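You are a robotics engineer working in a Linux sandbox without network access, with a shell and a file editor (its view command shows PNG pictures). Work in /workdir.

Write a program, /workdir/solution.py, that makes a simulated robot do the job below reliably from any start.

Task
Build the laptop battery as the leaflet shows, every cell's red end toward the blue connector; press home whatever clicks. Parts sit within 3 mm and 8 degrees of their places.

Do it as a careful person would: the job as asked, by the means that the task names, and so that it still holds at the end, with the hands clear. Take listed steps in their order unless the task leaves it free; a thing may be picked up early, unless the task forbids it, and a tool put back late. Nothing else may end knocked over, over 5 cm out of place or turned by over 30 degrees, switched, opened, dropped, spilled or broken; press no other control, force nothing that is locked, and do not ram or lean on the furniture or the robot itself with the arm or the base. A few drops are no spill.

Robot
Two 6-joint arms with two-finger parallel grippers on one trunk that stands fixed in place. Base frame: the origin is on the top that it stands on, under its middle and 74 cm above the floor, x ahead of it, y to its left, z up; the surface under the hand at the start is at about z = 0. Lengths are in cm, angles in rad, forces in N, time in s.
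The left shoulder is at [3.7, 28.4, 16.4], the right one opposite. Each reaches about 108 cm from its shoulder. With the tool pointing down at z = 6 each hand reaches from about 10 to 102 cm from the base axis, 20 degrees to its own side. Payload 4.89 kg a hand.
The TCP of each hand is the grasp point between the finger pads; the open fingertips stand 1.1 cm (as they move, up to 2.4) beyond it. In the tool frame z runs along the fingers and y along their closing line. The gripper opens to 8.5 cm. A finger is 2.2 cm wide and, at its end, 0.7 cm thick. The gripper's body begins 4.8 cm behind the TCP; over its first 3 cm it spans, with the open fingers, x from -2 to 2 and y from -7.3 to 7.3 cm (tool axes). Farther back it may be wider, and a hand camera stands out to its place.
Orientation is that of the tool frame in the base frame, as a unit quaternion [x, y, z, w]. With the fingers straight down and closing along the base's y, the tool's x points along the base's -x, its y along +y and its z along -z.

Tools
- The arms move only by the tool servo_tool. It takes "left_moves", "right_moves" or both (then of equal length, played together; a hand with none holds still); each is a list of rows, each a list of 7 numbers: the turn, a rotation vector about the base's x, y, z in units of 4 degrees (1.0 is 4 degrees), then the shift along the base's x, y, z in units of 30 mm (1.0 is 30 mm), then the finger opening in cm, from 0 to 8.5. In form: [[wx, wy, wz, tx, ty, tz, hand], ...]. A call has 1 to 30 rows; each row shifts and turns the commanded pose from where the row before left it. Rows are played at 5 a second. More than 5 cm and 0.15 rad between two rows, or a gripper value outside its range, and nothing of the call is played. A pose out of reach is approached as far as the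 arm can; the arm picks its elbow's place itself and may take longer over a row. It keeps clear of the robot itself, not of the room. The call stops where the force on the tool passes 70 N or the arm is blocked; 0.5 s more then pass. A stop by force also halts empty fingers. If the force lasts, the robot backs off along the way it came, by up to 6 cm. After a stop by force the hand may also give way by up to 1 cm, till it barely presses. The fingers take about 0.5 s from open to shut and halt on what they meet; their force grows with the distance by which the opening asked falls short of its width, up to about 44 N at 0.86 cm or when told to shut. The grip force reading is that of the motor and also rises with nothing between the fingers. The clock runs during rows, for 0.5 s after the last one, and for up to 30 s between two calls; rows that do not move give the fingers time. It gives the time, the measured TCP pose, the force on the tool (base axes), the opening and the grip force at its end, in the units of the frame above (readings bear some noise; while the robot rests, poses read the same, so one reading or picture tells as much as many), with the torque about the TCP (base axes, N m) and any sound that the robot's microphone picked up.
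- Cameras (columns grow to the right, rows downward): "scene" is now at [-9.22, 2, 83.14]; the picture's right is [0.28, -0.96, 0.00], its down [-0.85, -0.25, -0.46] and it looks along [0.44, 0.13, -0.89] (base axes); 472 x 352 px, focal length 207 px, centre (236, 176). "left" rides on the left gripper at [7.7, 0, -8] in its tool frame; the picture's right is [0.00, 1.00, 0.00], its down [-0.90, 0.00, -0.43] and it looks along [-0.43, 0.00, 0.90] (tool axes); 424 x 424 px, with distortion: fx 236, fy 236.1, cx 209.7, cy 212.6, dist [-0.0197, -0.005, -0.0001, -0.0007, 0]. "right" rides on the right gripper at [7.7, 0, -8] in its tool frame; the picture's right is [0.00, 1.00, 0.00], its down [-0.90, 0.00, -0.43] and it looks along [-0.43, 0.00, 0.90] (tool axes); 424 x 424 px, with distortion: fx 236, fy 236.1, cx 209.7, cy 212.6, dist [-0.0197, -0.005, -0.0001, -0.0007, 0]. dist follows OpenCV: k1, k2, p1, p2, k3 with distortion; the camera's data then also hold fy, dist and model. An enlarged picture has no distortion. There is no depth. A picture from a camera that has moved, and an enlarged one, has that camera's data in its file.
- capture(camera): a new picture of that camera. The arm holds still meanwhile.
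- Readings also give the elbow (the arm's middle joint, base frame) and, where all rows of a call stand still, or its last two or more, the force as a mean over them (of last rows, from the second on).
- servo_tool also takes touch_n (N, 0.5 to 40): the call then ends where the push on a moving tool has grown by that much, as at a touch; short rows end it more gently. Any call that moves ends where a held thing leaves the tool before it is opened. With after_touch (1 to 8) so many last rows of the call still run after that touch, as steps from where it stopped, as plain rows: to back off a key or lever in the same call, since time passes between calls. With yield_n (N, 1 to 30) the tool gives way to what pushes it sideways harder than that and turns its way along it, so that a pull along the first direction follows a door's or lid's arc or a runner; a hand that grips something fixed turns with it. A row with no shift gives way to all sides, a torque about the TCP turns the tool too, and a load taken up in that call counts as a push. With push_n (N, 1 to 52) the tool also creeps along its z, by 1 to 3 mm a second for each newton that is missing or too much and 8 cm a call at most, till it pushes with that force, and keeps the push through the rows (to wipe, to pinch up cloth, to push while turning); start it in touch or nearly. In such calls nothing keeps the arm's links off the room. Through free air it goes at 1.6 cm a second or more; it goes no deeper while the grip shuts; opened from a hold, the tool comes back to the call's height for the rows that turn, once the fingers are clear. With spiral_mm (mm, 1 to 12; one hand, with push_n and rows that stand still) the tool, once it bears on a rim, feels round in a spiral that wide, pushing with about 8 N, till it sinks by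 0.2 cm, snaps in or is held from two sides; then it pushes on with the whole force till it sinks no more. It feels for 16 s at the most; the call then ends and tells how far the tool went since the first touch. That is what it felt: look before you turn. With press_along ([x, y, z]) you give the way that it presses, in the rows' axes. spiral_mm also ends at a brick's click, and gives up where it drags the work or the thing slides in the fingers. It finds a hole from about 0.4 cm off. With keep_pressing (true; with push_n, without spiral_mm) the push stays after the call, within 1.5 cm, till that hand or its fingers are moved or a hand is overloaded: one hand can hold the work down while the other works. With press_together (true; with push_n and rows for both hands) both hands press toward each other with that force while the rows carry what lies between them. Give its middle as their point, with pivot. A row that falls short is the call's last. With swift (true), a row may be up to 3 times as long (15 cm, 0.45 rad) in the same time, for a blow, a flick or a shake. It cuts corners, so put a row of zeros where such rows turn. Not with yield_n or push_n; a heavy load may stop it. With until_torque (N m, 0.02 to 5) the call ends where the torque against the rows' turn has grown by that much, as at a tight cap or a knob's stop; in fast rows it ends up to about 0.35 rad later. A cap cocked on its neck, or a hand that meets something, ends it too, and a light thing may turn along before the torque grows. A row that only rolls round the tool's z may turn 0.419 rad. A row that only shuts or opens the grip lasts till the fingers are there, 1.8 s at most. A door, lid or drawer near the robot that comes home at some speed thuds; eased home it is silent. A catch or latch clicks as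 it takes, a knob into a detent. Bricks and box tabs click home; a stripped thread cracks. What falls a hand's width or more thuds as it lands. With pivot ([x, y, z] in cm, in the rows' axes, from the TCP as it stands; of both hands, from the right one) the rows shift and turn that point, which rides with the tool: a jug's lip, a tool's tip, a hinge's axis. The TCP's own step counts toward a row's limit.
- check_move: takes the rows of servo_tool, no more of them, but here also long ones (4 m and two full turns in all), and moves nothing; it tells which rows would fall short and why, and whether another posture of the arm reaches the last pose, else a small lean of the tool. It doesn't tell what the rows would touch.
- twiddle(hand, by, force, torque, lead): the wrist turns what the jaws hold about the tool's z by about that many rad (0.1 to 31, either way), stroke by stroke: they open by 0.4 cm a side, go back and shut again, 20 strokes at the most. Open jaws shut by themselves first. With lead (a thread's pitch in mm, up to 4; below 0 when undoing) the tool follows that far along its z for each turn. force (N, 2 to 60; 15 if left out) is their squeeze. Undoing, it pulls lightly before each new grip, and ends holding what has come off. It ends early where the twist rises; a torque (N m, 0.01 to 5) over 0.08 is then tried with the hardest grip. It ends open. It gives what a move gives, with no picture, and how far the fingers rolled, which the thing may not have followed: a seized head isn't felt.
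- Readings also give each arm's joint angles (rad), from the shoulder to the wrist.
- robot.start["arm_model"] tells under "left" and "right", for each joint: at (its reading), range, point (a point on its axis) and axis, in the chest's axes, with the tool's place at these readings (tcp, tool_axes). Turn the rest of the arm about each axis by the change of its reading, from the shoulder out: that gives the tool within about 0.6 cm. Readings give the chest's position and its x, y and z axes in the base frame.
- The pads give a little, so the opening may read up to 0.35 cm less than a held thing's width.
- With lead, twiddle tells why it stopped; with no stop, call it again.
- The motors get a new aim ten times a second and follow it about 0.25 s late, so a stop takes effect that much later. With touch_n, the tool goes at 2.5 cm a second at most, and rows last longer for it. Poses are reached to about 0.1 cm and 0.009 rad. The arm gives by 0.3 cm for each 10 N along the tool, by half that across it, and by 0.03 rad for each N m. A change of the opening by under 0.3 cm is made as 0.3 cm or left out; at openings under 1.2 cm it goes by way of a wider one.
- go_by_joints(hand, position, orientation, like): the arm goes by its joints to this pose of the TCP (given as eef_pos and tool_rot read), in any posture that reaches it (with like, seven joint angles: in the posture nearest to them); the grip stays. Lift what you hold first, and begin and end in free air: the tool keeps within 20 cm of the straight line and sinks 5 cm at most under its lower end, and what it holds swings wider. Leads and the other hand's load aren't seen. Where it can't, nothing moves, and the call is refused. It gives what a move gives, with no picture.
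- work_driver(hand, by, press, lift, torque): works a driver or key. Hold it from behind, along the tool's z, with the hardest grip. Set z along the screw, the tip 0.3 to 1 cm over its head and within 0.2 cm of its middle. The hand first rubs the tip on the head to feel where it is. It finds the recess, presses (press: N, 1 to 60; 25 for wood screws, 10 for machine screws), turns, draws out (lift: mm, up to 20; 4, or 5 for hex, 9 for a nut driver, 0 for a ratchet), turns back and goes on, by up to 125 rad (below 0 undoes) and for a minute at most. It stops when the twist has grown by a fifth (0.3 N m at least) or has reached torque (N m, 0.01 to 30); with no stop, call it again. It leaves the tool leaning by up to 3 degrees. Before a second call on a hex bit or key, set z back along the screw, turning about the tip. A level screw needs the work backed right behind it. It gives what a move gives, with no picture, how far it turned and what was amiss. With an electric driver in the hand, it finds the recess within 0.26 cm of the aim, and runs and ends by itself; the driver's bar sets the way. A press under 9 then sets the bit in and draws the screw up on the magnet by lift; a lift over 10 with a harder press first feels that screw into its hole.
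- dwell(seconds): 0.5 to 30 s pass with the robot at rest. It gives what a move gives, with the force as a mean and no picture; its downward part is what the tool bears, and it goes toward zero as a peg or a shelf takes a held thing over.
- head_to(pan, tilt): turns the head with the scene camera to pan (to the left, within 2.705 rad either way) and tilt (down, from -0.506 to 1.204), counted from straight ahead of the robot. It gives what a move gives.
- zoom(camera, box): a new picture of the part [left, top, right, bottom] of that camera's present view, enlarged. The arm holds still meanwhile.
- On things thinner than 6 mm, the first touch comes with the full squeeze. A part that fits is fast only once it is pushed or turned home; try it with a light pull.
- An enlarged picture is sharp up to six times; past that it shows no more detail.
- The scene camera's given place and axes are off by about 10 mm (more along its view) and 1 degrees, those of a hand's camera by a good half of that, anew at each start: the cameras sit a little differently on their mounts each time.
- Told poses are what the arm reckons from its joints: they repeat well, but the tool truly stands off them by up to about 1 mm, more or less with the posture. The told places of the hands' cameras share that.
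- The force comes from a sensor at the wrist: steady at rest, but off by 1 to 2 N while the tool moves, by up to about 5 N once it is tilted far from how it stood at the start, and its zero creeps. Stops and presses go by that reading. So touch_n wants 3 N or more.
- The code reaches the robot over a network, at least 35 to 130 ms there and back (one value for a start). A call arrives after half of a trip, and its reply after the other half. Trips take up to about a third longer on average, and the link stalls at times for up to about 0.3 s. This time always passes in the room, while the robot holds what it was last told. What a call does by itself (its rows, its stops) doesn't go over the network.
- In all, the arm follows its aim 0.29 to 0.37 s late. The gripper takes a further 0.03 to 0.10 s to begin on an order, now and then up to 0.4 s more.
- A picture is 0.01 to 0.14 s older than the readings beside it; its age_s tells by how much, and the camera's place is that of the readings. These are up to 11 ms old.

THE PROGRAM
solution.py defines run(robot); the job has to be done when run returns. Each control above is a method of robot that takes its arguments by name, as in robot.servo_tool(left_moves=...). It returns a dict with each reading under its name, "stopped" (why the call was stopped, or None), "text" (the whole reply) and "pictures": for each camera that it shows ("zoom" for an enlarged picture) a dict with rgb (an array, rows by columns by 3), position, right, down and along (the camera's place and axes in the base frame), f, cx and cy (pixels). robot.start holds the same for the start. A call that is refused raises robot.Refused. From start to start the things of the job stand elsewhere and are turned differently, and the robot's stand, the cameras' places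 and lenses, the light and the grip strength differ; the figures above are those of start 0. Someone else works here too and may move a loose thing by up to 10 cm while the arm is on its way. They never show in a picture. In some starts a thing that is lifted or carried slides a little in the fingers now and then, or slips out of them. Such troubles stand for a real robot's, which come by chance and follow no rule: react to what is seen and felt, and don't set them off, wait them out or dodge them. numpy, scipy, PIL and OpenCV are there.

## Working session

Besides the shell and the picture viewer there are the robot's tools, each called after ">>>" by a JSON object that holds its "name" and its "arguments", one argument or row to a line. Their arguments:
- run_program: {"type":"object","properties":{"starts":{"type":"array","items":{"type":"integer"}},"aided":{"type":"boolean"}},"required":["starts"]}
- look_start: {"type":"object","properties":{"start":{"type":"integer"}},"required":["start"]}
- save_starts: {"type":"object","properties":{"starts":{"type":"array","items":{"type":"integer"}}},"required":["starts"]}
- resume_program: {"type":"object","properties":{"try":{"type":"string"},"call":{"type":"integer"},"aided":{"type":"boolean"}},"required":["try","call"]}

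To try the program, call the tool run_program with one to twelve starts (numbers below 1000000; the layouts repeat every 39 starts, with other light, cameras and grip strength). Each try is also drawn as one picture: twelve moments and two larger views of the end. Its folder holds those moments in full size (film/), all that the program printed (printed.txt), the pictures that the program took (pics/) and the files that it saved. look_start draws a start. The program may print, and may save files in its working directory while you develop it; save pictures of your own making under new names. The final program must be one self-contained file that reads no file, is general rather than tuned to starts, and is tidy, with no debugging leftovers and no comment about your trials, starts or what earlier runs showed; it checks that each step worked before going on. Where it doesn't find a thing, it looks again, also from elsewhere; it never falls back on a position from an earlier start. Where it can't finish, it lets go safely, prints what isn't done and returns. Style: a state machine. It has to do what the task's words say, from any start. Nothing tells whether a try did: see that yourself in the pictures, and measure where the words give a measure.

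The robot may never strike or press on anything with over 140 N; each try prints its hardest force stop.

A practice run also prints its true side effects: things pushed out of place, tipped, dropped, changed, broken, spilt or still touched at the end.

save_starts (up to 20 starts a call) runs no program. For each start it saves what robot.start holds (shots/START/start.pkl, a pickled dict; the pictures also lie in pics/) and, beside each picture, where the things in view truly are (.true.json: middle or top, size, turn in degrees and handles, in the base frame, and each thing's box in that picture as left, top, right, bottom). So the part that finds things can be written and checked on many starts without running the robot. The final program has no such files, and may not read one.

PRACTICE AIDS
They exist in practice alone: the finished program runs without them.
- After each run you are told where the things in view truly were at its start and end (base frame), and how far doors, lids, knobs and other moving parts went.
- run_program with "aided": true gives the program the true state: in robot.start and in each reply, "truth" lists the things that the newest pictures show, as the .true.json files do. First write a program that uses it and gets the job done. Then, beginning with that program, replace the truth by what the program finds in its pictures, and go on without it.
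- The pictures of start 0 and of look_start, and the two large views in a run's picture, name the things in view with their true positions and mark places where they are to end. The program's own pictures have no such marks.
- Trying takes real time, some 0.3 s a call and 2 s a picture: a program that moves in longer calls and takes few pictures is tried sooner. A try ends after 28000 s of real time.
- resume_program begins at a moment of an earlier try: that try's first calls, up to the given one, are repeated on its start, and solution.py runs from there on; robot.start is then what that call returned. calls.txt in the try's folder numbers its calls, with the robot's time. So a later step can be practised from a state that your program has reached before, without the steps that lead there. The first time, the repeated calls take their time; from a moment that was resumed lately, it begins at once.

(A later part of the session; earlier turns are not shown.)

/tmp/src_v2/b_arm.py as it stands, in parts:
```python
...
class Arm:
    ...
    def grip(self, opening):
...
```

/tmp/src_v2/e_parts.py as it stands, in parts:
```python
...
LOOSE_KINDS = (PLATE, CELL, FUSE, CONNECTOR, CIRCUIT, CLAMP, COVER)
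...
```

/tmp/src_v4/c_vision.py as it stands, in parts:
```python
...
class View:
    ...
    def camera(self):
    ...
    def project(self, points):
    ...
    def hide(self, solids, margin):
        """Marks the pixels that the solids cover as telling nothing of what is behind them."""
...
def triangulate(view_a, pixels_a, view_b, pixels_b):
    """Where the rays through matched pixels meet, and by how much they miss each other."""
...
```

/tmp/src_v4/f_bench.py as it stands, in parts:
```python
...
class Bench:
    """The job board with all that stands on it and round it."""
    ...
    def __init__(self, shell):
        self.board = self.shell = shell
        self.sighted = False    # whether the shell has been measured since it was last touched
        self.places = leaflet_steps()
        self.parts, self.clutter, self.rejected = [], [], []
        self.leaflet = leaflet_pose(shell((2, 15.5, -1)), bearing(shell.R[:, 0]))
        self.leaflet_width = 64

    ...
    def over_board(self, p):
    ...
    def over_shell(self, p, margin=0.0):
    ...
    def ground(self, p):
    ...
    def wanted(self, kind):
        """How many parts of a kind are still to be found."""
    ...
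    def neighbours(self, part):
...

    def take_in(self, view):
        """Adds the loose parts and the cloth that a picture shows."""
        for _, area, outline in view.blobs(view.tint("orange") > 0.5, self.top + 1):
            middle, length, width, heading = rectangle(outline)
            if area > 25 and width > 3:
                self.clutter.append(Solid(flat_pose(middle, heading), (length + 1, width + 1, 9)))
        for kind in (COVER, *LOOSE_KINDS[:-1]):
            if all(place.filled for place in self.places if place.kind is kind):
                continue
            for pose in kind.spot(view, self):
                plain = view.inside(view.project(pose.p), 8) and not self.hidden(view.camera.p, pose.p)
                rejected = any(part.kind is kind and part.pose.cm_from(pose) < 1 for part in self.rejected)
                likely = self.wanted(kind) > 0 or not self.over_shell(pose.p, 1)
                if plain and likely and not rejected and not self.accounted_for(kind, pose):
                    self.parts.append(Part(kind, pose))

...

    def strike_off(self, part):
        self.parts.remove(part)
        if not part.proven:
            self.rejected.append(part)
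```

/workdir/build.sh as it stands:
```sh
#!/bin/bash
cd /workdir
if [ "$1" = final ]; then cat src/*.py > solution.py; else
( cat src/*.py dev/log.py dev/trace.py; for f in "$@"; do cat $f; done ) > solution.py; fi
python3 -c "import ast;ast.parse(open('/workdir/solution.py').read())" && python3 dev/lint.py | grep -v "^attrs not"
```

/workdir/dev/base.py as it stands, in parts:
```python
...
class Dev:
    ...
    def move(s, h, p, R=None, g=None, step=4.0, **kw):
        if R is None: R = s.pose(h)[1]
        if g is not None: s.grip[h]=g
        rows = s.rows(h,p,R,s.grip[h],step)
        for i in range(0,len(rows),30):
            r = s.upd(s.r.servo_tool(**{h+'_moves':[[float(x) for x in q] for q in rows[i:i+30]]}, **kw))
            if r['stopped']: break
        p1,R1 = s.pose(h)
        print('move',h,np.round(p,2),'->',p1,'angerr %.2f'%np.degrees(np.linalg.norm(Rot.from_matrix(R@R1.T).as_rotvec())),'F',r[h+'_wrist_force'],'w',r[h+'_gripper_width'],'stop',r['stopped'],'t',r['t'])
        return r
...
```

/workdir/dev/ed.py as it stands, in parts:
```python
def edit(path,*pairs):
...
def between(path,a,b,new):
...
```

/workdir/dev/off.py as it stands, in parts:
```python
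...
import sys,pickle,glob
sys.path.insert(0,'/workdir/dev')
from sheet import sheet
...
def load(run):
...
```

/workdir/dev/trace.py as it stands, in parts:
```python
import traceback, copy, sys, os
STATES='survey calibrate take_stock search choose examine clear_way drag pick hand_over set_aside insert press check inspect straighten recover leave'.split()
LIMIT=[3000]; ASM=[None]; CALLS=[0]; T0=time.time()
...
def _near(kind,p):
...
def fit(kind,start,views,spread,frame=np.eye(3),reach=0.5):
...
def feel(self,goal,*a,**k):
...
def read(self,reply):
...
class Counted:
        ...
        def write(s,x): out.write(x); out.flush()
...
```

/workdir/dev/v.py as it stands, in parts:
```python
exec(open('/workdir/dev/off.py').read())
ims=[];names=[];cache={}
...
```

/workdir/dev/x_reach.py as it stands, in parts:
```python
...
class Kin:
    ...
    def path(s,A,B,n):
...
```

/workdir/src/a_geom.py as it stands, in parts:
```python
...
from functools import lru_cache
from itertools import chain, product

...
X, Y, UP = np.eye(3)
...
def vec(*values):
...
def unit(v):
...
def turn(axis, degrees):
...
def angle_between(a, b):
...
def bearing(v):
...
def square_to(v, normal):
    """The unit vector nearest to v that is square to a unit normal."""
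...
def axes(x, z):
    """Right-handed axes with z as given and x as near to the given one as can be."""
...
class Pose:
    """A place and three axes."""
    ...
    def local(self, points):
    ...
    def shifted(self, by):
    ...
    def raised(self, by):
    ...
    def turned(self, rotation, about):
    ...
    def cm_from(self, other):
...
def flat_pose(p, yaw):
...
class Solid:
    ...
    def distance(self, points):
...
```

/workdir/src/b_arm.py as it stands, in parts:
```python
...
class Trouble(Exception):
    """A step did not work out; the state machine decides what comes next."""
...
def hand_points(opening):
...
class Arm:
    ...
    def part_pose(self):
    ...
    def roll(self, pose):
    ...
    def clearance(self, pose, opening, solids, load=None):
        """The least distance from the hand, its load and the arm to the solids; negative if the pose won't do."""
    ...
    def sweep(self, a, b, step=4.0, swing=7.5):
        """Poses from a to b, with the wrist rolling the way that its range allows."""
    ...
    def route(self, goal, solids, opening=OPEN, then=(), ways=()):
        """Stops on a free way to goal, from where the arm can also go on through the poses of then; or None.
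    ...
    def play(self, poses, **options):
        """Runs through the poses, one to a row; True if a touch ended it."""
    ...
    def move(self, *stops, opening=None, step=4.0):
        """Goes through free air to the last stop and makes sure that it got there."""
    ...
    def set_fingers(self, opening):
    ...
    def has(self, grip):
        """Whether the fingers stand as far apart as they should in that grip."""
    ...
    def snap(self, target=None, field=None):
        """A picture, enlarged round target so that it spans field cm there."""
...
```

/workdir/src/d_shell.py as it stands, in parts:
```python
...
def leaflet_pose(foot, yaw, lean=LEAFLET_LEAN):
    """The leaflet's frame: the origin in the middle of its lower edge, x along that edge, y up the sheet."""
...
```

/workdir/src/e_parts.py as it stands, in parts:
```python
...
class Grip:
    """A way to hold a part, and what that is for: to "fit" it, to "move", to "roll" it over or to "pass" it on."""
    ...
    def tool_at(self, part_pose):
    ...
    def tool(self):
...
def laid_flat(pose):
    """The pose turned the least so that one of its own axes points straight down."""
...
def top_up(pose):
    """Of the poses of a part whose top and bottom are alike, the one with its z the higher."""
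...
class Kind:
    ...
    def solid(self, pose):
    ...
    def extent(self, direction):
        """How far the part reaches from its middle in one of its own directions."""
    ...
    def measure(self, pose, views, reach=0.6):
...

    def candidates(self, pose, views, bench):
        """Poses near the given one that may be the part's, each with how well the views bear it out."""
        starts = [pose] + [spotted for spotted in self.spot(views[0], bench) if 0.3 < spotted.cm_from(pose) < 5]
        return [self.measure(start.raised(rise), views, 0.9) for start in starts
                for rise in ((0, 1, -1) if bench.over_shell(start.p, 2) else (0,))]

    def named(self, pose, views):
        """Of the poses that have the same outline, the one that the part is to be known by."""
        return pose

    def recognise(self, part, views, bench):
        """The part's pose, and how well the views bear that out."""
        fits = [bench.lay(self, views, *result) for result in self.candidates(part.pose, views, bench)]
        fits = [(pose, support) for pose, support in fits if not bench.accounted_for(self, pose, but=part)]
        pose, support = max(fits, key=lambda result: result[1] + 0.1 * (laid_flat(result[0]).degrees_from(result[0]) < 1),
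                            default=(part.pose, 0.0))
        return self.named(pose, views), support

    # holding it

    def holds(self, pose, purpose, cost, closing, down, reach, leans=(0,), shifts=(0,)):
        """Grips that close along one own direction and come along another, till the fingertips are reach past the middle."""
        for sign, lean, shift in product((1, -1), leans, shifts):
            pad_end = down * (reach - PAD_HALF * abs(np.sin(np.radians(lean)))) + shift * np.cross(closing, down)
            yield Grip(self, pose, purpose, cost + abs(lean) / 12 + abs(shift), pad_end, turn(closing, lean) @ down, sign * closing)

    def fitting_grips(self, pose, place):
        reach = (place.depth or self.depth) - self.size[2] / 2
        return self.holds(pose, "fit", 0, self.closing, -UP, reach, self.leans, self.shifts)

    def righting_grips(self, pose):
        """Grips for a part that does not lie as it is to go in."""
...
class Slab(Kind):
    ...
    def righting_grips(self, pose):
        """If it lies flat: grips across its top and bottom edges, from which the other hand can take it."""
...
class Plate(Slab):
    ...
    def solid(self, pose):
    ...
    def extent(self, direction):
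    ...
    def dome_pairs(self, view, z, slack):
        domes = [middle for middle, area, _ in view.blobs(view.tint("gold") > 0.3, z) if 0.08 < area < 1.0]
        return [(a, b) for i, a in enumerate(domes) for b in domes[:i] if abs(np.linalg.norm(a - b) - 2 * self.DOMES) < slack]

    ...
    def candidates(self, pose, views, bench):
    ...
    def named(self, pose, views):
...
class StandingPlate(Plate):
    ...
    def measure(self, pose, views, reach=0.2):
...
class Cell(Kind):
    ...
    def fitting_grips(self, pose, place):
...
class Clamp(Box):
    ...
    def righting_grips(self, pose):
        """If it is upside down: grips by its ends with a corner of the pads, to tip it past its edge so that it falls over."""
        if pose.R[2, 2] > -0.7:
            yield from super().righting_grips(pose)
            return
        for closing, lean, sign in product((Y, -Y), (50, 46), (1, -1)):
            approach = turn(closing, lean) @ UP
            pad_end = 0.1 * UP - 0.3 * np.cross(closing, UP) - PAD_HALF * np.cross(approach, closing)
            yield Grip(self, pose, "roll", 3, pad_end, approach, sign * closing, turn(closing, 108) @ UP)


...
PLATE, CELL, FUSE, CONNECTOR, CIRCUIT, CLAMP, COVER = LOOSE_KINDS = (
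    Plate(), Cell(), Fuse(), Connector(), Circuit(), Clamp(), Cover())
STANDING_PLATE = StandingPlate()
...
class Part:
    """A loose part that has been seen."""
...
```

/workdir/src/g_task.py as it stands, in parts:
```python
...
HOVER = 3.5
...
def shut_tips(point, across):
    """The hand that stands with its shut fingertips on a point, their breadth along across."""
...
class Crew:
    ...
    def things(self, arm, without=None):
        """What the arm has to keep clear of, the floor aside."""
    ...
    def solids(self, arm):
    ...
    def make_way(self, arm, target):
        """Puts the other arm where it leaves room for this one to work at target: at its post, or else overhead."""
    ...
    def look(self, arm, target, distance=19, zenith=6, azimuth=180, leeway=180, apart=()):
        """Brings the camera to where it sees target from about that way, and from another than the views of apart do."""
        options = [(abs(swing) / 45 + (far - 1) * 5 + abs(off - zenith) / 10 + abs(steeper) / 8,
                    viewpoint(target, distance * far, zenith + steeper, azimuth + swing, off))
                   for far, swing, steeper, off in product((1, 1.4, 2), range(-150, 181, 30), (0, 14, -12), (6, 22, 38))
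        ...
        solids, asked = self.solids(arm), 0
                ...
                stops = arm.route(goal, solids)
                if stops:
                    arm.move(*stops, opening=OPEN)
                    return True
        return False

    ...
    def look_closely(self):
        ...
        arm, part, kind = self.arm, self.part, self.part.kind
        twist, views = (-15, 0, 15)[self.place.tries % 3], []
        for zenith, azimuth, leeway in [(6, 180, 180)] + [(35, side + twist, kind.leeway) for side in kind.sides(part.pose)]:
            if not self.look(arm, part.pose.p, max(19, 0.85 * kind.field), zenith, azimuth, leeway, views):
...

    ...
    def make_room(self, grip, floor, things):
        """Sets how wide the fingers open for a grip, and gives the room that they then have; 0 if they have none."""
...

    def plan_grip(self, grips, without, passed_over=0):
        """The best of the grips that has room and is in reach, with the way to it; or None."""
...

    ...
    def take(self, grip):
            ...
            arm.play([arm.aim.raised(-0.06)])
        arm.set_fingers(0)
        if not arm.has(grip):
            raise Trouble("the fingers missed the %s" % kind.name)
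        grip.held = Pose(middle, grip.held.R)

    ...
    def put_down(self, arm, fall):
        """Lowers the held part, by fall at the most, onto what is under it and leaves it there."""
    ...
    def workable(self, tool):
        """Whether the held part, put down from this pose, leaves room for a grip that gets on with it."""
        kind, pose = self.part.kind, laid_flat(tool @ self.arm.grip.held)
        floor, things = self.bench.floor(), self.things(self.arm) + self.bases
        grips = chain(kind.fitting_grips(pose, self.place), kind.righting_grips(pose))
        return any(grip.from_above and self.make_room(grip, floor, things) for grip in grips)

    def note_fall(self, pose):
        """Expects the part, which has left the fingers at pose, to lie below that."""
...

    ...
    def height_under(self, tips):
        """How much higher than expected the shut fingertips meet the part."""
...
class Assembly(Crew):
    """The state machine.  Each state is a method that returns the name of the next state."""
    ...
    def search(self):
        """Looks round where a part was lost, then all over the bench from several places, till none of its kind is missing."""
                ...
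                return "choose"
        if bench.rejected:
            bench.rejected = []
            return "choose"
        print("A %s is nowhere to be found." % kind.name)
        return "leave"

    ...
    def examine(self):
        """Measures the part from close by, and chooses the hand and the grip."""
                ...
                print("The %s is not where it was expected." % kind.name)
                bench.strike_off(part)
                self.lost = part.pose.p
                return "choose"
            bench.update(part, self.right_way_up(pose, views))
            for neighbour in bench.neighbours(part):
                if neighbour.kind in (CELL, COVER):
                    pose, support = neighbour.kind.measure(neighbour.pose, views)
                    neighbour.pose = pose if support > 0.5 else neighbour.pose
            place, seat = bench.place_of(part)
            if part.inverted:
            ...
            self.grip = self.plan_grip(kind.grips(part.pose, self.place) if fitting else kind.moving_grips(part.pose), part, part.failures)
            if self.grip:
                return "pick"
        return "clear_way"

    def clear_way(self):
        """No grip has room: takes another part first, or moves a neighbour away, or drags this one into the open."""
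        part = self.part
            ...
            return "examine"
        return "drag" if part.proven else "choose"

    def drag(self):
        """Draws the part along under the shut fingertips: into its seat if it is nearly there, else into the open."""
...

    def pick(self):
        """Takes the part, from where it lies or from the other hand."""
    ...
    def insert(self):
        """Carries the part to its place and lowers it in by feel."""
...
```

View /tmp/m.png

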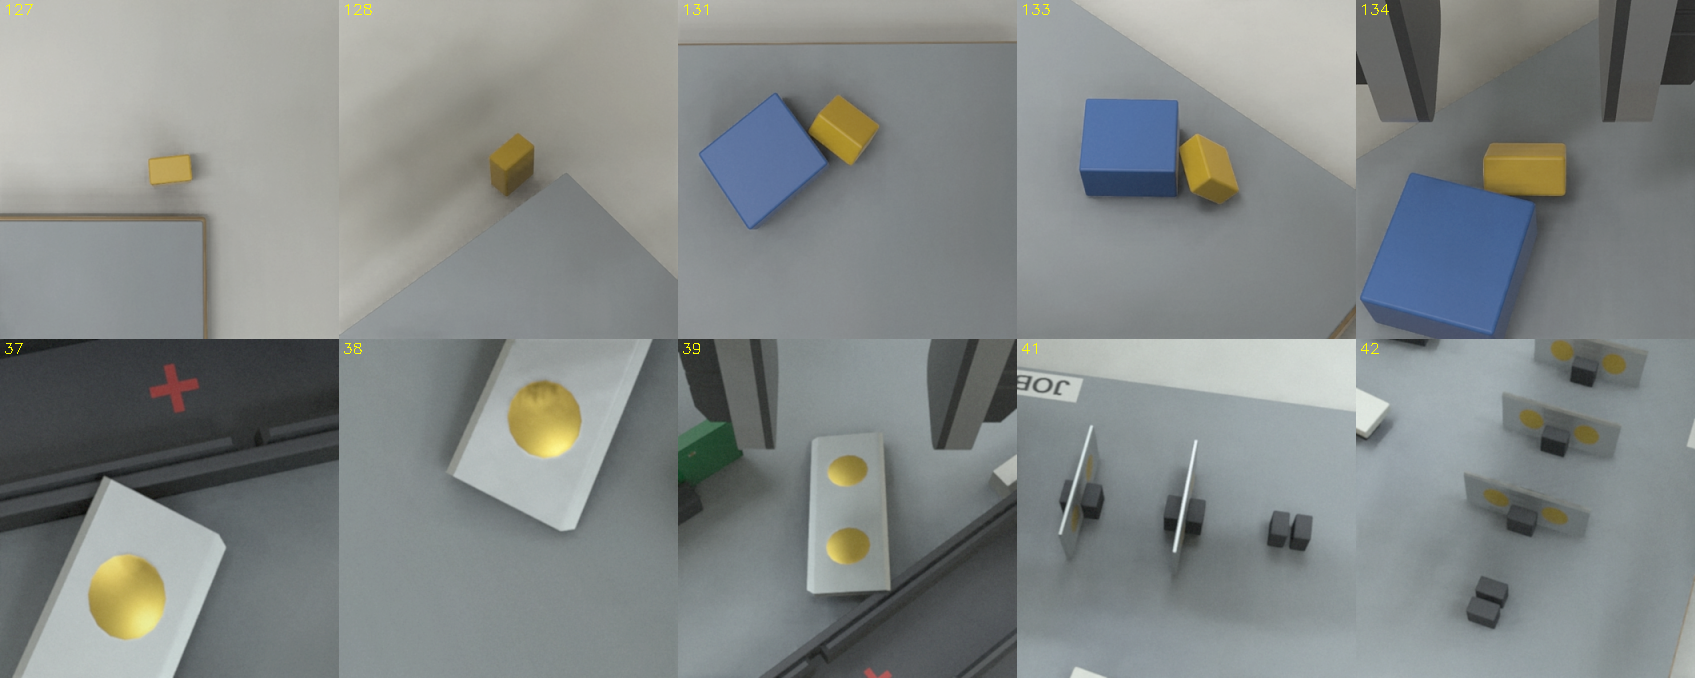

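```bash
cd /workdir && grep -A75 "^DROP protection" runs/025_start41/trace.txt | grep -v "take_in\|   #\|upright" | cut -c1-170 | head -60; echo; grep -A60 "^FORCE INV" runs/025_start47/trace.txt | grep -v "take_in\|   #\|upright" | cut -c1-170 | head -64
```

```text
DROP protection board at [-0.14 -6.    5.96]
insert: the part slipped out of the fingers
[recover] t=1226 call=976 
   feel (20,) free left [ 0.   -0.05  0.03] F [-0.2  1.5 -0.9] w 0.59 
[examine] t=1231 call=979 protection board [-0.89  2.31]
   shell v179 [29.92  5.46  1.03] y-90.05 d[0.02 0.  ] [29.9, 5.5, 2.2]
   recognise ion board v[181, 182] #368 sup 0.88 [24.96  5.52  1.18] y84.6 t90.0 R2[ 0. -1.  0.] T[24.9, 5.5, 1.2] y-96 t90
   plan right None 0.7s
   recognise ion board v[185, 186] #383 sup 0.80 [24.94  5.55  1.2 ] y84.5 t90.0 R2[-0. -1.  0.] T[24.9, 5.5, 1.2] y-96 t90
   plan left None 0.7s
[clear_way] t=1260 call=1013 
[examine] t=1260 call=1013 protection board [-0.89  2.31]
   recognise ion board v[189, 190] #395 sup 0.83 [24.95  5.51  1.18] y84.6 t90.0 R2[ 0. -1.  0.] T[24.9, 5.5, 1.2] y-96 t90
   plan right None 0.7s
   recognise ion board v[193, 194] #410 sup 0.82 [24.96  5.51  1.17] y84.5 t90.0 R2[-0. -1.  0.] T[24.9, 5.5, 1.2] y-96 t90
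   plan left None 0.5s
[clear_way] t=1293 call=1045 
[drag] t=1293 call=1045 
   feel (5,) touch left [ 0.04 -0.05  0.78] F [0.3 0.4 0.5] w 0.0 
[examine] t=1311 call=1054 protection board [-0.89  2.31]
   shell v197 [29.93  5.48  1.03] y-89.98 d[-0.02  0.01] [29.9, 5.4, 2.2]
   recognise ion board v[199, 200] #426 sup 0.80 [24.93  5.5   1.19] y84.5 t90.0 R2[ 0. -1.  0.] T[24.9, 5.5, 1.2] y-96 t90
   plan right None 0.6s
   recognise ion board v[203, 204] #441 sup 0.80 [24.96  5.51  1.19] y84.5 t90.0 R2[-0. -1.  0.] T[24.9, 5.5, 1.2] y-96 t90
   plan left None 0.5s
[clear_way] t=1340 call=1088 
[drag] t=1340 call=1088 
   feel (5,) touch left [ 0.01 -0.03  0.76] F [0.6 0.2 0.9] w 0.0 
[examine] t=1359 call=1097 protection board [-0.89  2.31]
   shell v207 [29.92  5.46  1.03] y-89.81 d[ 0.02 -0.01] [29.9, 5.4, 2.2]
   recognise ion board v[209, 210] #457 sup 0.82 [24.93  5.48  1.18] y84.6 t90.0 R2[ 0. -1.  0.] T[24.9, 5.5, 1.2] y-96 t90
   plan right None 0.7s
   recognise ion board v[213, 214] #472 sup 0.80 [24.95  5.49  1.2 ] y84.5 t90.0 R2[-0. -1.  0.] T[24.9, 5.5, 1.2] y-96 t90
   plan left None 0.5s
[clear_way] t=1388 call=1131 
[drag] t=1388 call=1131 
   feel (5,) touch left [-0.03 -0.07  0.77] F [0.4 0.6 0.4] w 0.0 
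[examine] t=1407 call=1140 protection board [-0.89  2.31]
   shell v217 [29.95  5.45  1.03] y-89.95 d[0.01 0.03] [29.9, 5.4, 2.2]
   recognise ion board v[219, 220] #488 sup 0.82 [24.94  5.46  1.19] y84.5 t90.0 R2[ 0. -1.  0.] T[24.9, 5.4, 1.2] y-96 t90
   plan right None 0.8s
   recognise ion board v[223, 224] #502 sup 0.80 [24.94  5.48  1.19] y84.5 t90.0 R2[ 0. -1.  0.] T[24.9, 5.4, 1.2] y-96 t90
   plan left None 0.5s
[clear_way] t=1435 call=1174 
[drag] t=1435 call=1174 
   feel (5,) touch left [-0.03  0.1   0.75] F [0.3 0.7 1. ] w 0.0 
[examine] t=1454 call=1183 protection board [-0.89  2.31]
   shell v227 [29.92  5.48  1.03] y-89.88 d[-0.03 -0.03] [29.9, 5.4, 2.2]
   recognise ion board v[229, 230] #518 sup 0.82 [24.94  5.42  1.17] y84.6 t90.0 R2[ 0. -1.  0.] T[24.9, 5.4, 1.2] y-96 t90
   plan right None 0.6s
   recognise ion board v[233, 234] #533 sup 0.81 [24.95  5.45  1.19] y84.5 t90.0 R2[-0. -1.  0.] T[24.9, 5.4, 1.2] y-96 t90
   plan left None 0.5s

FORCE INVERT
[examine] t=1183 call=946 cell clamp [-5.78 -0.25]
   recognise ell clamp v[180, 181] #380 sup 0.96 [36.56 -7.44  2.03] y-82.1 t0.0 R2[ 0. -0.  1.] T[36.5, -7.5, 2.0] y-82 t0
   plan right roll cost 3.0 open 4.50 roll 35 z[ 0.11 -0.76 -0.64] 0.8s
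[pick] t=1191 call=955 
   take w 3.39 (3.40) F [-0.2  2.  -0.4]
[set_aside] t=1204 call=962 
   feel (4,) touch left [ 0.08 -0.02  1.  ] F [-0.5  1.5  0.6] w 3.39 
set_aside: no room to put the cell clamp aside
[recover] t=1213 call=967 
   feel (20,) free left [0.   0.05 0.  ] F [-0.5  2.  -0.7] w 5.08 
[examine] t=1216 call=969 cell clamp [-5.78 -0.25]
   recognise ell clamp v[183, 184] #393 sup 0.92 [ 36.55 -12.65   2.03] y80.2 t0.0 R2[-0.  0.  1.] T[36.5, -12.7, 2.0] y-100 t0
   plan right fit cost 0.0 open 2.70 roll -35 z[-0.  0. -1.] 0.9s
[pick] t=1222 call=976 
   take w 1.61 (1.60) F [0.7 0.5 1.1]
[insert] t=1233 call=983 
   HOLD ell clamp truth-expected (tool axes) [ 0.07 -0.04  0.02] tilt 1; taken [ 0.02 -0.01  0.01]
   feel (8,) touch left [ 0.02 -0.02  0.48] F [1.  0.  1.3] w 1.61  in shell [0.02 0.02 0.06]
[press] t=1248 call=992 
   feel (5,) touch left [-0.04  0.    0.82] F [0.8 0.  1.6] w 0.0 
   !! heard: snap t=1256.2 [34.65 16.38  5.82]
   push snaps 1 F [-4.3 -7.3 26.3] dz -0.15
   feel (5,) touch left [-0.02  0.02  0.69] F [0.7 0.3 1.2] w 0.0 
   heights [-0.01] snapped True
[check] t=1262 call=1003 
[examine] t=1262 call=1003 cell clamp [ 1.08 -0.25]
   shell v187 [34.91 10.63  1.05] y-90.08 d[0.   0.03] [34.9, 10.6, 2.2]
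   recognise ell clamp v[189, 190] #409 sup 0.95 [ 36.54 -17.86   2.04] y-86.0 t0.0 R2[ 0. -0.  1.] T[36.5, -17.9, 2.0] y-86 t0
   plan right fit cost 0.0 open 2.70 roll -14 z[-0. -0. -1.] 0.7s
[pick] t=1270 call=1016 
   take w 1.61 (1.60) F [0.5 0.1 0.8]
[insert] t=1280 call=1023 
   HOLD ell clamp truth-expected (tool axes) [ 0.07 -0.03 -0.  ] tilt 1; taken [0.06 0.01 0.01]
   feel (8,) touch left [-0.   -0.    0.53] F [ 0.7 -0.3  1.9] w 1.61  in shell [-0.   -0.01  0.11]
[press] t=1295 call=1034 
   feel (5,) touch left [0.01 0.03 0.81] F [0.5 0.5 1.4] w 0.0 
   !! heard: snap t=1304.6 [34.67  9.55  5.81]
   push snaps 1 F [-6.9 -8.6 33.1] dz -0.15
   feel (5,) touch left [ 0.02 -0.02  0.68] F [0.7 0.8 1.1] w 0.0 
   heights [-0.02] snapped True
[check] t=1311 call=1046 
[examine] t=1311 call=1046 cell clamp [ 7.95 -0.25]
   shell v193 [34.94 10.63  1.05] y-89.91 d[-0.    0.02] [34.9, 10.6, 2.2]
   recognise ell clamp v[195, 196] #425 sup 0.92 [36.66 -7.46  2.04] y97.6 t0.0 R2[-0.  0.  1.] T[36.6, -7.5, 2.0] y-82 t0
   plan right roll cost 3.0 open 4.50 roll 38 z[ 0.09 -0.71 -0.69] 1.2s
[pick] t=1319 call=1059 
   take w 3.39 (3.40) F [-0.3  1.8 -0.2]
[set_aside] t=1332 call=1066 
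   feel (4,) touch left [-0.06  0.04  1.01] F [-0.4  1.4  0.5] w 3.39 
set_aside: no room to put the cell clamp aside
[recover] t=1341 call=1071 
   feel (20,) free left [-0.02  0.03  0.02] F [-0.6  2.2 -0.8] w 5.08 
```

```bash
cd /workdir && cat > /tmp/e1.py <<'EOF'
import sys; sys.path.insert(0,'/workdir/dev')
from ed import *
between('e_parts.py','''    def candidates(self, pose, views, bench):
        if bench.over_shell(pose.p):
            standing''','''    def named(self, pose, views):
        pose = top_up(pose)''','''    def candidates(self, pose, views, bench):
        if bench.over_shell(pose.p):
            standing, support = fit(STANDING_PLATE, flat_pose(pose.p, bearing(pose.R[:, 1]) - 90), views, vec(0.6, 0.6, 0.6, 8, 0.1, 10), pose.R)
            yield standing, support - 0.25
        else:
            yield self.measure(pose, views, 0.4)
        domes = self.locate_domes(pose, views)
        if domes is None:
            return
        along = unit(domes[1] - domes[0])
        for tip in range(-75, 91, 15):
            start = Pose(domes.mean(axis=0), axes(np.cross(along, UP), square_to(UP, along)) @ turn(Y, tip))
            start = start.shifted(-0.09 * np.sign(start.local(views[-1].camera.p)[0]) * start.R[:, 0])
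            if start.p[2] - self.extent(start.R[2]) > bench.ground(start.p) - 0.35:
                yield fit(self, start, views, vec(0.1, 0.1, 0.1, 2, 8, 2), start.R, 0.2)

    def locate_domes(self, pose, views):
        """Where the pair of domes nearest to pose is, by the views that agree best about it; or None."""
        sightings = [[(view, np.array(pair)) for pair in self.dome_pairs(view, pose.p[2], 0.6)] for view in views]
        found = []
        for these, those in combinations(sightings, 2):
            for (view_a, a), (view_b, b) in product(these, those):
                b = b if (a[1] - a[0]) @ (b[1] - b[0]) > 0 else b[::-1]
                domes, gaps = triangulate(view_a, view_a.project(a), view_b, view_b.project(b))
                off, misfit = np.linalg.norm(domes.mean(axis=0) - pose.p), abs(np.linalg.norm(domes[1] - domes[0]) - 2 * self.DOMES)
                if gaps.max() < 0.3 and misfit < 0.3 and off < 4:
                    found.append((off + 3 * (gaps.max() + misfit), domes))
        return min(found, key=lambda result: result[0], default=(0, None))[1]

''')
edit('a_geom.py','import chain, product','import chain, combinations, product')
edit('e_parts.py','if 0.08 < area < 1.0]','if 0.05 < area < 1.0]',
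'''        for closing, lean, sign in product((Y, -Y), (50, 46), (1, -1)):
''','''        for closing, lean in product((Y, -Y), (46, 48)):
''',
'''yield Grip(self, pose, "roll", 3, pad_end, approach, sign * closing, turn(closing, 108) @ UP)''',
'''yield Grip(self, pose, "roll", 3, pad_end, approach, -closing, turn(closing, 110) @ UP)''')
edit('g_task.py',
'''        arm.set_fingers(0)
        if not arm.has(grip):
            raise Trouble("the fingers missed''','''        arm.set_fingers(grip.width - 0.6 if grip.purpose == "pass" else 0)
        if not arm.has(grip):
            raise Trouble("the fingers missed''',
'''        twist, views = (-15, 0, 15)[self.place.tries % 3], []
''','''        twist, views = (0, 15, -15, 8, -8)[(part.failures + self.bench.misses) % 5], []
''',
'''                bench.strike_off(part)
                self.lost = part.pose.p
                return "choose"
''','''                bench.strike_off(part)
                self.lost = part.pose.p
                self.place.tries -= bench.wanted(kind) <= 0
                return "choose"
''',
'''            for neighbour in bench.neighbours(part):
                if neighbour.kind in (CELL, COVER):
                    pose, support = neighbour.kind.measure(neighbour.pose, views)
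                    neighbour.pose = pose if support > 0.5 else neighbour.pose
''','''            bench.note_neighbours(part, views)
''',
'''            if stops:
                arm.move(*stops, step=2.5)
                self.put_down(arm, 3.4)
''','''            if stops and self.is_free(tool, stops):
                self.put_down(arm, 3.4)
''',
'''    def note_fall(self, pose):''','''    def is_free(self, tool, stops):
        """Carries the held part to over a spot, and looks whether something has come to lie there meanwhile."""
        arm = self.arm
        arm.move(*stops, step=2.5)
        view = arm.snap(tool(arm.grip.held.p), 14)
        view.hide([self.part.kind.solid(arm.part_pose)], 0.4)
        self.bench.take_in(view)
        return arm.clearance(tool, arm.grip.opening, self.things(arm), arm.load) > 0.4

    def note_fall(self, pose):''',
'''        if bench.rejected:
            bench.rejected = []
            return "choose"
''','''        if bench.rejected:
            bench.rejected = []
            return "choose"
''')
edit('f_bench.py',
'''        self.parts, self.clutter, self.rejected = [], [], []
''','''        self.parts, self.clutter, self.rejected = [], [], []
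        self.misses = 0         # how often a part was not where it was expected
''',
'''    def strike_off(self, part):
        self.parts.remove(part)
''','''    def note_neighbours(self, part, views):
        """Measures what lies round a part in close views of it."""
        self.take_in(views[0], (CELL, FUSE, CONNECTOR))
        for other in self.neighbours(part):
            if other.kind in (CELL, COVER, FUSE, CONNECTOR):
                kind = other.kind
                pose, support = kind.recognise(other, views, self) if isinstance(kind, Block) else kind.measure(other.pose, views)
                other.pose = pose if support > 0.5 else other.pose

    def strike_off(self, part):
        self.parts.remove(part)
        self.misses += 1
''',
'''    def take_in(self, view):
''','''    def take_in(self, view, kinds=(COVER, *LOOSE_KINDS[:-1])):
''',
'''        for kind in (COVER, *LOOSE_KINDS[:-1]):
            if all''','''        for kind in kinds:
            if all''')
EOF
python3 /tmp/e1.py && ./build.sh && cat > /tmp/t1.py <<'EOF'
exec(open('/workdir/dev/off.py').read())
p=Pose((0,0,0.2),turn(X,180))
for g in CLAMP.righting_grips(p):
    h=hand_points(round(g.width,1)); print(g.from_above,'camera',g.tool.R[:,0],'lowest at pick',g.tool(h)[:,2].min().round(2),'at landing',(g.landing_height-(g.held.local(h)@g.landing).max()).round(2))
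import re
for run in ('025_start50','025_start44','025_start47','025_start41','024_start3','024_start9','024_start43','021_start17'):
    D,arms,V=load(run)
    T=open(f'runs/{run}/trace.txt').read()
    sh=re.search(r'mount left .*\[ *([\d.-]+) +([\d.-]+) +([\d.-]+) *\] y(\S+)',T); b=Bench(flat_pose([float(x) for x in sh.groups()[:3]],float(sh[4])))
    for m in re.finditer(r'recognise act plate v\[([\d, ]+)\] #\d+ sup (\S+) (\[.*?\]).* (T.*)',T):
        ids=[int(x) for x in m[1].split(',')]; views=[V[i] for i in ids]
        tgt=np.array(views[0].target); old=np.array(m[3][1:-1].split(),float)
        part=Part(PLATE,flat_pose(tgt,90))
        pose,s=PLATE.recognise(part,views,b)
        t=np.array(eval(m[4][1:m[4].index(']')+1]))
        print(run[4:],ids[0],'old',m[2],'new %.2f'%s,'moved %.2f'%np.linalg.norm(pose.p-old),'err %.2f'%np.linalg.norm(pose.p-t),'t%d'%angle_between(pose.R[:,2],UP),m[4][m[4].index(']')+1:])
    del D,V
EOF
python3 /tmp/t1.py
```

```text
unused globals []
attrs never used []
lines 2331 longest 148
True camera [-0.69 -0.   -0.72] lowest at pick 0.1 at landing -0.0
True camera [-0.67 -0.   -0.74] lowest at pick 0.1 at landing 0.0
True camera [ 0.69 -0.   -0.72] lowest at pick 0.1 at landing -0.0
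True camera [ 0.67 -0.   -0.74] lowest at pick 0.1 at landing 0.0
start50 28 old 0.00 new 0.74 moved 0.13 err 0.08 t0  y-90 t0
start50 91 old 0.00 new 0.74 moved 0.12 err 0.09 t0  y-90 t0
start50 154 old 0.00 new 0.74 moved 0.13 err 0.06 t0  y-90 t0
start50 157 old 0.75 new 0.76 moved 0.00 err 0.08 t0  y-90 t0
start50 163 old 0.85 new 0.85 moved 0.01 err 0.07 t85  y0 t82
start50 176 old 0.70 new 0.70 moved 0.01 err 0.09 t0  y-90 t0
start50 180 old 0.66 new 0.66 moved 0.01 err 0.03 t44  y-133 t46
start50 184 old 0.00 new 0.63 moved 0.12 err 0.06 t0  y-90 t0
start50 247 old 0.00 new 0.70 moved 0.14 err 0.10 t0  y-90 t0
start50 251 old 0.65 new 0.65 moved 0.01 err 0.08 t0  y-90 t0
start44 28 old 0.72 new 0.72 moved 0.00 err 0.11 t0  y-90 t0
start44 34 old 0.83 new 0.82 moved 0.00 err 0.16 t84  y180 t82
start44 40 old 0.00 new 0.59 moved 0.12 err 0.10 t0  y-90 t0
start44 103 old 0.00 new 0.60 moved 3.81 err 3.92 t0  y-90 t0
start44 165 old 0.68 new 0.68 moved 0.00 err 0.12 t0  y-90 t0
start44 173 old 0.63 new 0.63 moved 0.00 err 0.13 t0  y-90 t0
start44 181 old 0.00 new 0.21 moved 0.37 err 0.64 t9  y-126 t0
start44 186 old 0.83 new 0.83 moved 0.00 err 0.10 t0  y-126 t0
start47 28 old 0.72 new 0.72 moved 0.01 err 0.09 t0  y-90 t0
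start47 36 old 0.69 new 0.69 moved 0.01 err 0.10 t0  y-90 t0
start47 42 old 0.73 new 0.73 moved 0.01 err 0.13 t52  y-90 t55
start47 46 old 0.66 new 0.65 moved 0.00 err 0.11 t54  y-90 t55
start47 52 old 0.66 new 0.66 moved 0.01 err 0.09 t0  y-90 t0
start47 60 old 0.66 new 0.66 moved 0.00 err 0.06 t0  y-90 t0
start47 68 old 0.79 new 0.79 moved 0.00 err 0.13 t89  y-179 t90
start47 79 old 0.78 new 0.79 moved 0.01 err 0.13 t83  y174 t92
start41 28 old 0.72 new 0.72 moved 0.00 err 0.03 t0  y-90 t0
start41 36 old 0.67 new 0.68 moved 0.01 err 0.03 t0  y-90 t0
start41 40 old 0.67 new 0.68 moved 0.00 err 0.06 t89  y137 t90
start41 46 old 0.65 new 0.65 moved 0.01 err 0.04 t0  y-90 t0
start41 54 old 0.59 new 0.60 moved 0.00 err 0.03 t0  y-90 t0
start41 62 old 0.69 new 0.69 moved 0.01 err 0.09 t89  y132 t90
start3 28 old 0.70 new 0.71 moved 0.00 err 0.13 t0  y-90 t0
start3 34 old 0.84 new 0.84 moved 0.01 err 0.08 t1  y-90 t0
start3 38 old 0.70 new 0.71 moved 0.01 err 0.10 t0  y-90 t0
start3 46 old 0.69 new 0.70 moved 0.00 err 0.10 t0  y-90 t0
start3 54 old 0.68 new 0.69 moved 0.01 err 0.09 t0  y-90 t0
start3 60 old 0.71 new 0.71 moved 0.00 err 0.22 t0  y-91 t5
start9 28 old 0.72 new 0.72 moved 0.01 err 0.09 t0  y-90 t0
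start9 36 old 0.70 new 0.70 moved 0.01 err 0.09 t0  y-90 t0
start9 42 old 0.64 new 0.64 moved 0.01 err 0.11 t0  y-90 t0
start9 46 old 0.65 new 0.65 moved 0.01 err 0.09 t0  y-90 t0
start9 54 old 0.63 new 0.63 moved 0.01 err 0.09 t0  y-90 t0
start43 28 old 0.67 new 0.68 moved 0.01 err 0.07 t0  y-90 t0
start43 36 old 0.61 new 0.62 moved 0.01 err 0.08 t0  y-90 t0
start43 42 old 0.88 new 0.88 moved 0.01 err 0.06 t19  y-90 t20
start43 49 old 0.78 new 0.78 moved 0.01 err 0.04 t0  y0 t0
start43 57 old 0.64 new 0.65 moved 0.00 err 0.07 t0  y-90 t0
start43 65 old 0.53 new 0.53 moved 0.00 err 0.05 t0  y-90 t0
start17 28 old 0.65 new 0.65 moved 0.01 err 0.07 t0  y-90 t0
start17 34 old 0.81 new 0.81 moved 0.01 err 0.08 t89  y0 t89
start17 45 old 0.58 new 0.59 moved 0.01 err 0.05 t0  y-90 t0
start17 51 old 0.78 new 0.78 moved 0.01 err 0.09 t19  y-90 t20
start17 55 old 0.81 new 0.81 moved 0.01 err 0.04 t0  y0 t0
start17 63 old 0.53 new 0.53 moved 0.00 err 0.05 t0  y-90 t0
start17 71 old 0.54 new 0.54 moved 0.01 err 0.05 t0  y-90 t0
```

```bash
cd /workdir && cat > dev/x_drag.py <<'EOF'
# dev: how do flat things drag?
def where(asm,kind,p):
    asm.arm.snap(p,20); t=_near(kind,p); return np.array(t['centre']),t['yaw'],t['tilt']
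def after(asm,name,r):
    if name!='take_stock': return r
    bench=asm.bench
    for kind,spot in((CIRCUIT,(21,9.5)),(PLATE,(10,-10))):
        asm.place=next(p for p in bench.places if p.kind is kind); asm.part=part=min((p for p in bench.parts if p.kind is kind),key=lambda p:p.pose.cm_from(bench.shell))
        print(asm.examine(),asm.pick()); arm=asm.arm
        long=np.eye(3)[int(np.argmax(kind.size))]
        pose=Pose(bench.board((*spot,2.2)),arm.part_pose.R); pose=pose.turned(turn(pose.R@long,28),pose.p)
        tool=arm.grip.tool_at(pose); arm.move(arm.aim.raised(3),tool.raised(4),tool)
        w=arm.grip.width; arm.grip=None; arm.set_fingers(w+2.5); arm.move(arm.aim.raised(6))
        p,yaw,tilt=where(asm,kind,pose.p); print('RES',kind.name,p,yaw,tilt)
        sign=1
        for force,opening,az in((4,0,0),(4,0,90),(8,0,0),(15,0,0),(8,0,90),(4,0.8,90),(8,0.8,90)):
            tips=shut_tips(vec(p[0],p[1],bench.top+min(kind.size)),turn(UP,az+180)@X); way=sign*2*Y; sign=-sign
            arm.move(tips.raised(2.5),opening=opening); arm.set_fingers(opening); h=asm.height_under(tips); F=[]
            poses=arm.sweep(arm.aim,arm.aim.shifted(way),step=0.25)
            arm.play([arm.aim]*4+poses,push_n=force); F=arm.force; z=arm.pose.p[2]-tips.p[2]
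            arm.aim=arm.pose; arm.move(arm.aim.raised(5),step=1.0)
            q,yaw,tilt=where(asm,kind,p); print('RES',force,opening,az,'h %.2f z %.2f'%(h,z),'F',F,'way',way,'moved',q-p,yaw,tilt); p=q
        part.pose=flat_pose(p,0); arm.move(arm.aim.raised(8))
    return 'end'
EOF
./build.sh dev/x_drag.py
```

```text
unused globals []
attrs never used []
lines 2331 longest 148
```

>>> {"name": "run_program", "arguments": {
  "starts": [0],
  "aided": true
}}

```text
start 0: the program ran to its end; ended at 336 s after 232 calls; force stops 0; side effects: none; picture: runs/026_start0/film.png
truly, at the start (base frame, cm): green battery cell middle [22.8, 23.7, 1.9], turned 90.0 degrees; green battery cell middle [42.9, 32.9, 1.9], turned 113.0 degrees; green battery cell middle [28.2, 23.7, 1.9], turned -90.0 degrees; green battery cell middle [22.6, 34.4, 2.1], turned -61.0 degrees; green battery cell middle [33.6, 23.7, 1.9], turned -90.0 degrees; protection board middle [21.8, 5.5, 2.0], turned -90.0 degrees; cell clamp middle [31.5, -12.5, 2.0], turned -82.0 degrees; cell clamp middle [31.5, -17.7, 2.0], turned -100.0 degrees; cell clamp middle [31.5, -22.9, 2.0], turned -86.0 degrees; connector block middle [42.4, -8.7, 1.6], turned 77.0 degrees; thermal fuse middle [42.3, -28.1, 1.4], turned -35.0 degrees; upper battery shell middle [39.5, 5.5, 1.8], turned -90.0 degrees; battery leaflet middle [56.2, 3.6, 13.3], turned -91.0 degrees; lower battery shell middle [29.8, 5.5, 2.2], turned -90.0 degrees; grey job board middle [30.3, 5.5, 1.0], turned -90.0 degrees; orange cloth middle [28.8, -53.1, 1.7], its own corners [[26.4, -49.2, 0.1], [21.1, -56.9, 0.3], [31.8, -61.6, 0.1], [39.6, -44.0, 0.1]], 29% lying open
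truly, at the end (base frame, cm): contact plate middle [19.8, -3.9, 1.1], turned 65.0 degrees; contact plate middle [23.3, -15.8, 1.9], turned -90.0 degrees; green battery cell middle [26.5, 47.6, 0.9], turned -158.0 degrees; green battery cell middle [22.8, 23.7, 1.9], turned 90.0 degrees; green battery cell middle [42.9, 32.9, 1.9], turned 113.0 degrees; green battery cell middle [28.2, 23.7, 1.9], turned -90.0 degrees; green battery cell middle [22.6, 34.4, 2.1], turned -61.0 degrees; green battery cell middle [33.6, 23.7, 1.9], turned -90.0 degrees; protection board middle [40.0, -15.3, 1.2], turned -90.0 degrees; cell clamp middle [31.5, -12.5, 2.0], turned -82.0 degrees; cell clamp middle [31.5, -17.7, 2.0], turned -100.0 degrees; connector block middle [42.4, -8.7, 1.6], turned 62.0 degrees; upper battery shell middle [39.5, 5.5, 1.8], turned -90.0 degrees; lower battery shell middle [29.8, 5.5, 2.2], turned -90.0 degrees; grey job board middle [30.3, 5.5, 1.0], turned -90.0 degrees; battery leaflet middle [56.2, 3.6, 13.3], turned -91.0 degrees
real 433 s | 0 seen, off: [] | 19 notes: RES 8 0 90 h 0.11 z 0.01 F [-1.2  1.1  3.6] way [0. 2. 0.] moved [ 0.  | RES 4 0.8 90 h 0.19 z 0.01 F [-1.   0.1  0. ] way [-0. -2. -0.] moved  | RES 8 0.8 90 h 0.19 z -0.03 F [-1.5  0.2  0.2] way [0. 2. 0.] moved [0 | Not done: contact plate at (-11.2, -0.2) cm from the shell's middle; c
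```

```bash
cd /workdir && grep "RES\|EXC\|Error\|^[a-z_]*:" runs/026_start0/trace.txt | cut -c1-200
```

```text
RES protection board [ 40.1 -15.4   1.2] -90.0 90
RES 4 0 0 h 0.08 z 0.09 F [-1.8 -3.9  4.8] way [0. 2. 0.] moved [0. 0. 0.] -90.0 90
RES 4 0 90 h 0.05 z 0.04 F [0.3 2.3 3. ] way [-0. -2. -0.] moved [0. 0. 0.] -90.0 90
RES 8 0 0 h 0.06 z 0.06 F [-1.1 -4.2  8.4] way [0. 2. 0.] moved [0. 0. 0.] -90.0 90
RES 15 0 0 h 0.06 z 0.05 F [ 0.   8.  14.3] way [-0. -2. -0.] moved [0. 0. 0.] -90.0 90
RES 8 0 90 h 0.04 z 0.03 F [-1.6 -5.3  8.2] way [0. 2. 0.] moved [0. 0. 0.] -90.0 90
RES 4 0.8 90 h 0.08 z 0.10 F [-0.4  3.9  5. ] way [-0. -2. -0.] moved [-0.1  0.   0. ] -90.0 90
RES 8 0.8 90 h 0.10 z 0.08 F [-2.1 -4.2  7.4] way [0. 2. 0.] moved [0.  0.1 0. ] -90.0 90
RES contact plate [19.8 -3.7  1.1] 65.0 90
RES 4 0 0 h 0.16 z -0.05 F [-2.1 -0.1  0.3] way [0. 2. 0.] moved [ 0.  -0.1  0. ] 65.0 90
RES 4 0 90 h 0.08 z 0.01 F [-1.   1.6  1.9] way [-0. -2. -0.] moved [0. 0. 0.] 65.0 90
RES 8 0 0 h 0.12 z -0.12 F [-2.  -2.4  6.4] way [0. 2. 0.] moved [0. 0. 0.] 65.0 90
RES 15 0 0 h 0.15 z -0.10 F [-1.6  8.7 11. ] way [-0. -2. -0.] moved [0. 0. 0.] 65.0 90
RES 8 0 90 h 0.11 z 0.01 F [-1.2  1.1  3.6] way [0. 2. 0.] moved [ 0.  -0.1  0. ] 126.0 90
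RES 4 0.8 90 h 0.19 z 0.01 F [-1.   0.1  0. ] way [-0. -2. -0.] moved [0. 0. 0.] 65.0 90
RES 8 0.8 90 h 0.19 z -0.03 F [-1.5  0.2  0.2] way [0. 2. 0.] moved [0. 0. 0.] 65.0 90
```

```bash
cd /workdir && cat > /tmp/e1.py <<'EOF'
import sys; sys.path.insert(0,'/workdir/dev')
from ed import *
between('g_task.py','''    def drag(self):''','''    def pick(self):''','''    def nudge(self):
        """Pushes the part along with the shut fingertips, to where there is room to take it."""
        bench, part = self.bench, self.part
        self.arm = arm = self.left if part.pose.p[1] - bench.board.p[1] > 14 else self.right
        self.make_way(arm, part.pose.p)
        for tips, way in islice(self.pushes(), 6):
            stops = arm.route(tips.raised(3), self.solids(arm), 0, then=[tips, tips.shifted(way)])
            if stops:
                arm.move(*stops, opening=0)
                bench.sighted = bench.sighted and not bench.over_shell(part.pose.p, 5)
                if arm.feel(tips.raised(-0.2), 4, fast_for=2.0) and arm.pose.p[2] > tips.p[2] + 0.2:
                    raise Trouble("the fingers met something beside the %s" % part.kind.name)
                arm.feel(arm.aim.shifted(way), 10, step=0.3)
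                part.pose = part.pose.shifted(unit(way) * max(0, (arm.pose.p - tips.p) @ unit(way) - 0.5))
                part.proven = part.pressed = False
                arm.move(arm.aim.shifted(-0.4 * unit(way)), arm.aim.shifted(-0.4 * unit(way)).raised(HOVER), step=1.0)
                break
        return "choose"

''')
edit('a_geom.py','import chain, combinations, product','import chain, combinations, islice, product')
edit('g_task.py','''or moves a neighbour away, or drags this one into the open."""''','''or moves a neighbour away, or pushes this one into the open."""''',
'''        return "drag" if part.proven else "choose"''','''        return "nudge" if part.proven else "choose"''',
'''            if self.grip:
                return "pick"
        return "clear_way"
''','''            if self.grip:
                return "clear_way" if part.failures % 6 == 4 else "pick"
        return "clear_way"
''',
'''        """No grip has room: takes''','''        """No grip has room, or none works: takes''',
'''        kind, pose = self.part.kind, laid_flat(tool @ self.arm.grip.held)
        floor, things = self.bench.floor(), self.things(self.arm) + self.bases
        grips = chain(kind.fitting_grips(pose, self.place), kind.righting_grips(pose))
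        return any(grip.from_above and self.make_room(grip, floor, things) for grip in grips)
''','''        kind, pose = self.part.kind, laid_flat(tool @ self.arm.grip.held)
        return self.any_room(chain(kind.fitting_grips(pose, self.place), kind.righting_grips(pose)))
''',
'''    def plan_grip(self, grips, without, passed_over=0):''','''    def any_room(self, grips):
        floor, things = self.bench.floor(), self.things(self.arm, self.part) + self.bases
        return any(grip.from_above and self.make_room(grip, floor, things) for grip in grips)

    def pushes(self):
        """Pushes that bring the part to where a grip has room, the shortest first: the hand's first pose, and its way."""
        arm, bench, pose, kind = self.arm, self.bench, self.part.pose, self.part.kind
        walls = self.things(arm, self.part) + self.bases + ([] if bench.over_board(pose.p) else bench.floor()[1:])
        body, heading = pose(kind.points), bearing(pose.R[:, np.argmax(kind.size)])
        foot = vec(*pose.p[:2], body[:, 2].min() + 0.15)
        least = np.clip(min(wall.distance(body).min() for wall in walls), -0.1, 0.2) - 0.1
        for length, askew, side in product((2, 4, 7, 11), (0, 6, -6, 12, -12, 22, -22), (0, 90, 180, 270)):
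            way = turn(UP, heading + side + askew) @ X
            path, goal = np.linspace(0, length, 2 * length + 1)[:, None] * way, pose.shifted(length * way)
            swept = np.vstack(body + path[:, None])
            if bench.ground(goal.p + 2 * way) != bench.ground(pose.p) or any(wall.distance(swept).min() < least for wall in walls):
                continue
            behind = foot - way * (kind.extent(way @ pose.R) + 1.6)
            hands = sorted((shut_tips(behind, turn(UP, degrees) @ way) for degrees in (0, 90, 180, 270)), key=lambda tips: abs(arm.roll(tips)))
            tips = next((tips for tips in hands if all(arm.clearance(tips.shifted(shift), 0, walls) > 0.05 for shift in path[::2])), None)
            if tips and self.any_room(kind.grips(goal, self.place)):
                yield tips, (length + 0.5) * way

    def plan_grip(self, grips, without, passed_over=0):''')
s=open('/workdir/dev/trace.py').read().replace('clear_way drag pick','clear_way nudge pick'); open('/workdir/dev/trace.py','w').write(s)
EOF
python3 /tmp/e1.py && ./build.sh && cat > /tmp/t1.py <<'EOF'
exec(open('/workdir/dev/off.py').read())
import time
st=pickle.load(open('/workdir/shots/0/start.pkl','rb'))
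class R: start=st; Refused=KeyError
A=Assembly(R); A.bench=b=Bench(flat_pose((29.9,5.5,1),-90)); b.leaflet=leaflet_pose(vec(47,3,0),-90); b.leaflet_width=43
A.left.station=A.right.station='post'; A.arm=A.right
for p in b.places[:12]: p.filled=True
A.place=b.places[12]
for yaw,x in((84.5,24.95),(90,25.5),(95,24.3),(90,25.9)):
    A.part=Part(CIRCUIT,Pose((x,5.5,1.18),turn(UP,yaw)@turn(X,90))); b.parts=[A.part]
    t=time.time(); print(yaw,x,'room now',A.any_room(CIRCUIT.grips(A.part.pose,A.place)))
    for tips,way in islice(A.pushes(),3): print('  ',tips.p,tips.R[:,0],way,round(time.time()-t,1))
EOF
python3 /tmp/t1.py
```

```text
unused globals []
attrs never used []
lines 2344 longest 145
84.5 24.95 room now False
   [25.68 13.07  3.55] [-1.   0.1  0. ] [-0.43 -4.48  0.  ] 4.4
   [25.82 -2.12  3.55] [-0.99 -0.11  0.  ] [-0.51  4.47  0.  ] 5.4
   [25.68 13.07  3.55] [-1.   0.1  0. ] [-0.72 -7.47  0.  ] 6.0
90 25.5 room now False
95 24.3 room now True
   [24.96 -2.07  3.55] [-1.   -0.09  0.  ] [-0.22  2.49  0.  ] 0.4
   [23.64 13.07  3.55] [ 0.09 -1.    0.  ] [ 0.22 -2.49  0.  ] 0.8
   [24.17 -2.17  3.55] [-0.02 -1.    0.  ] [0.04 2.5  0.  ] 1.4
90 25.9 room now False
```

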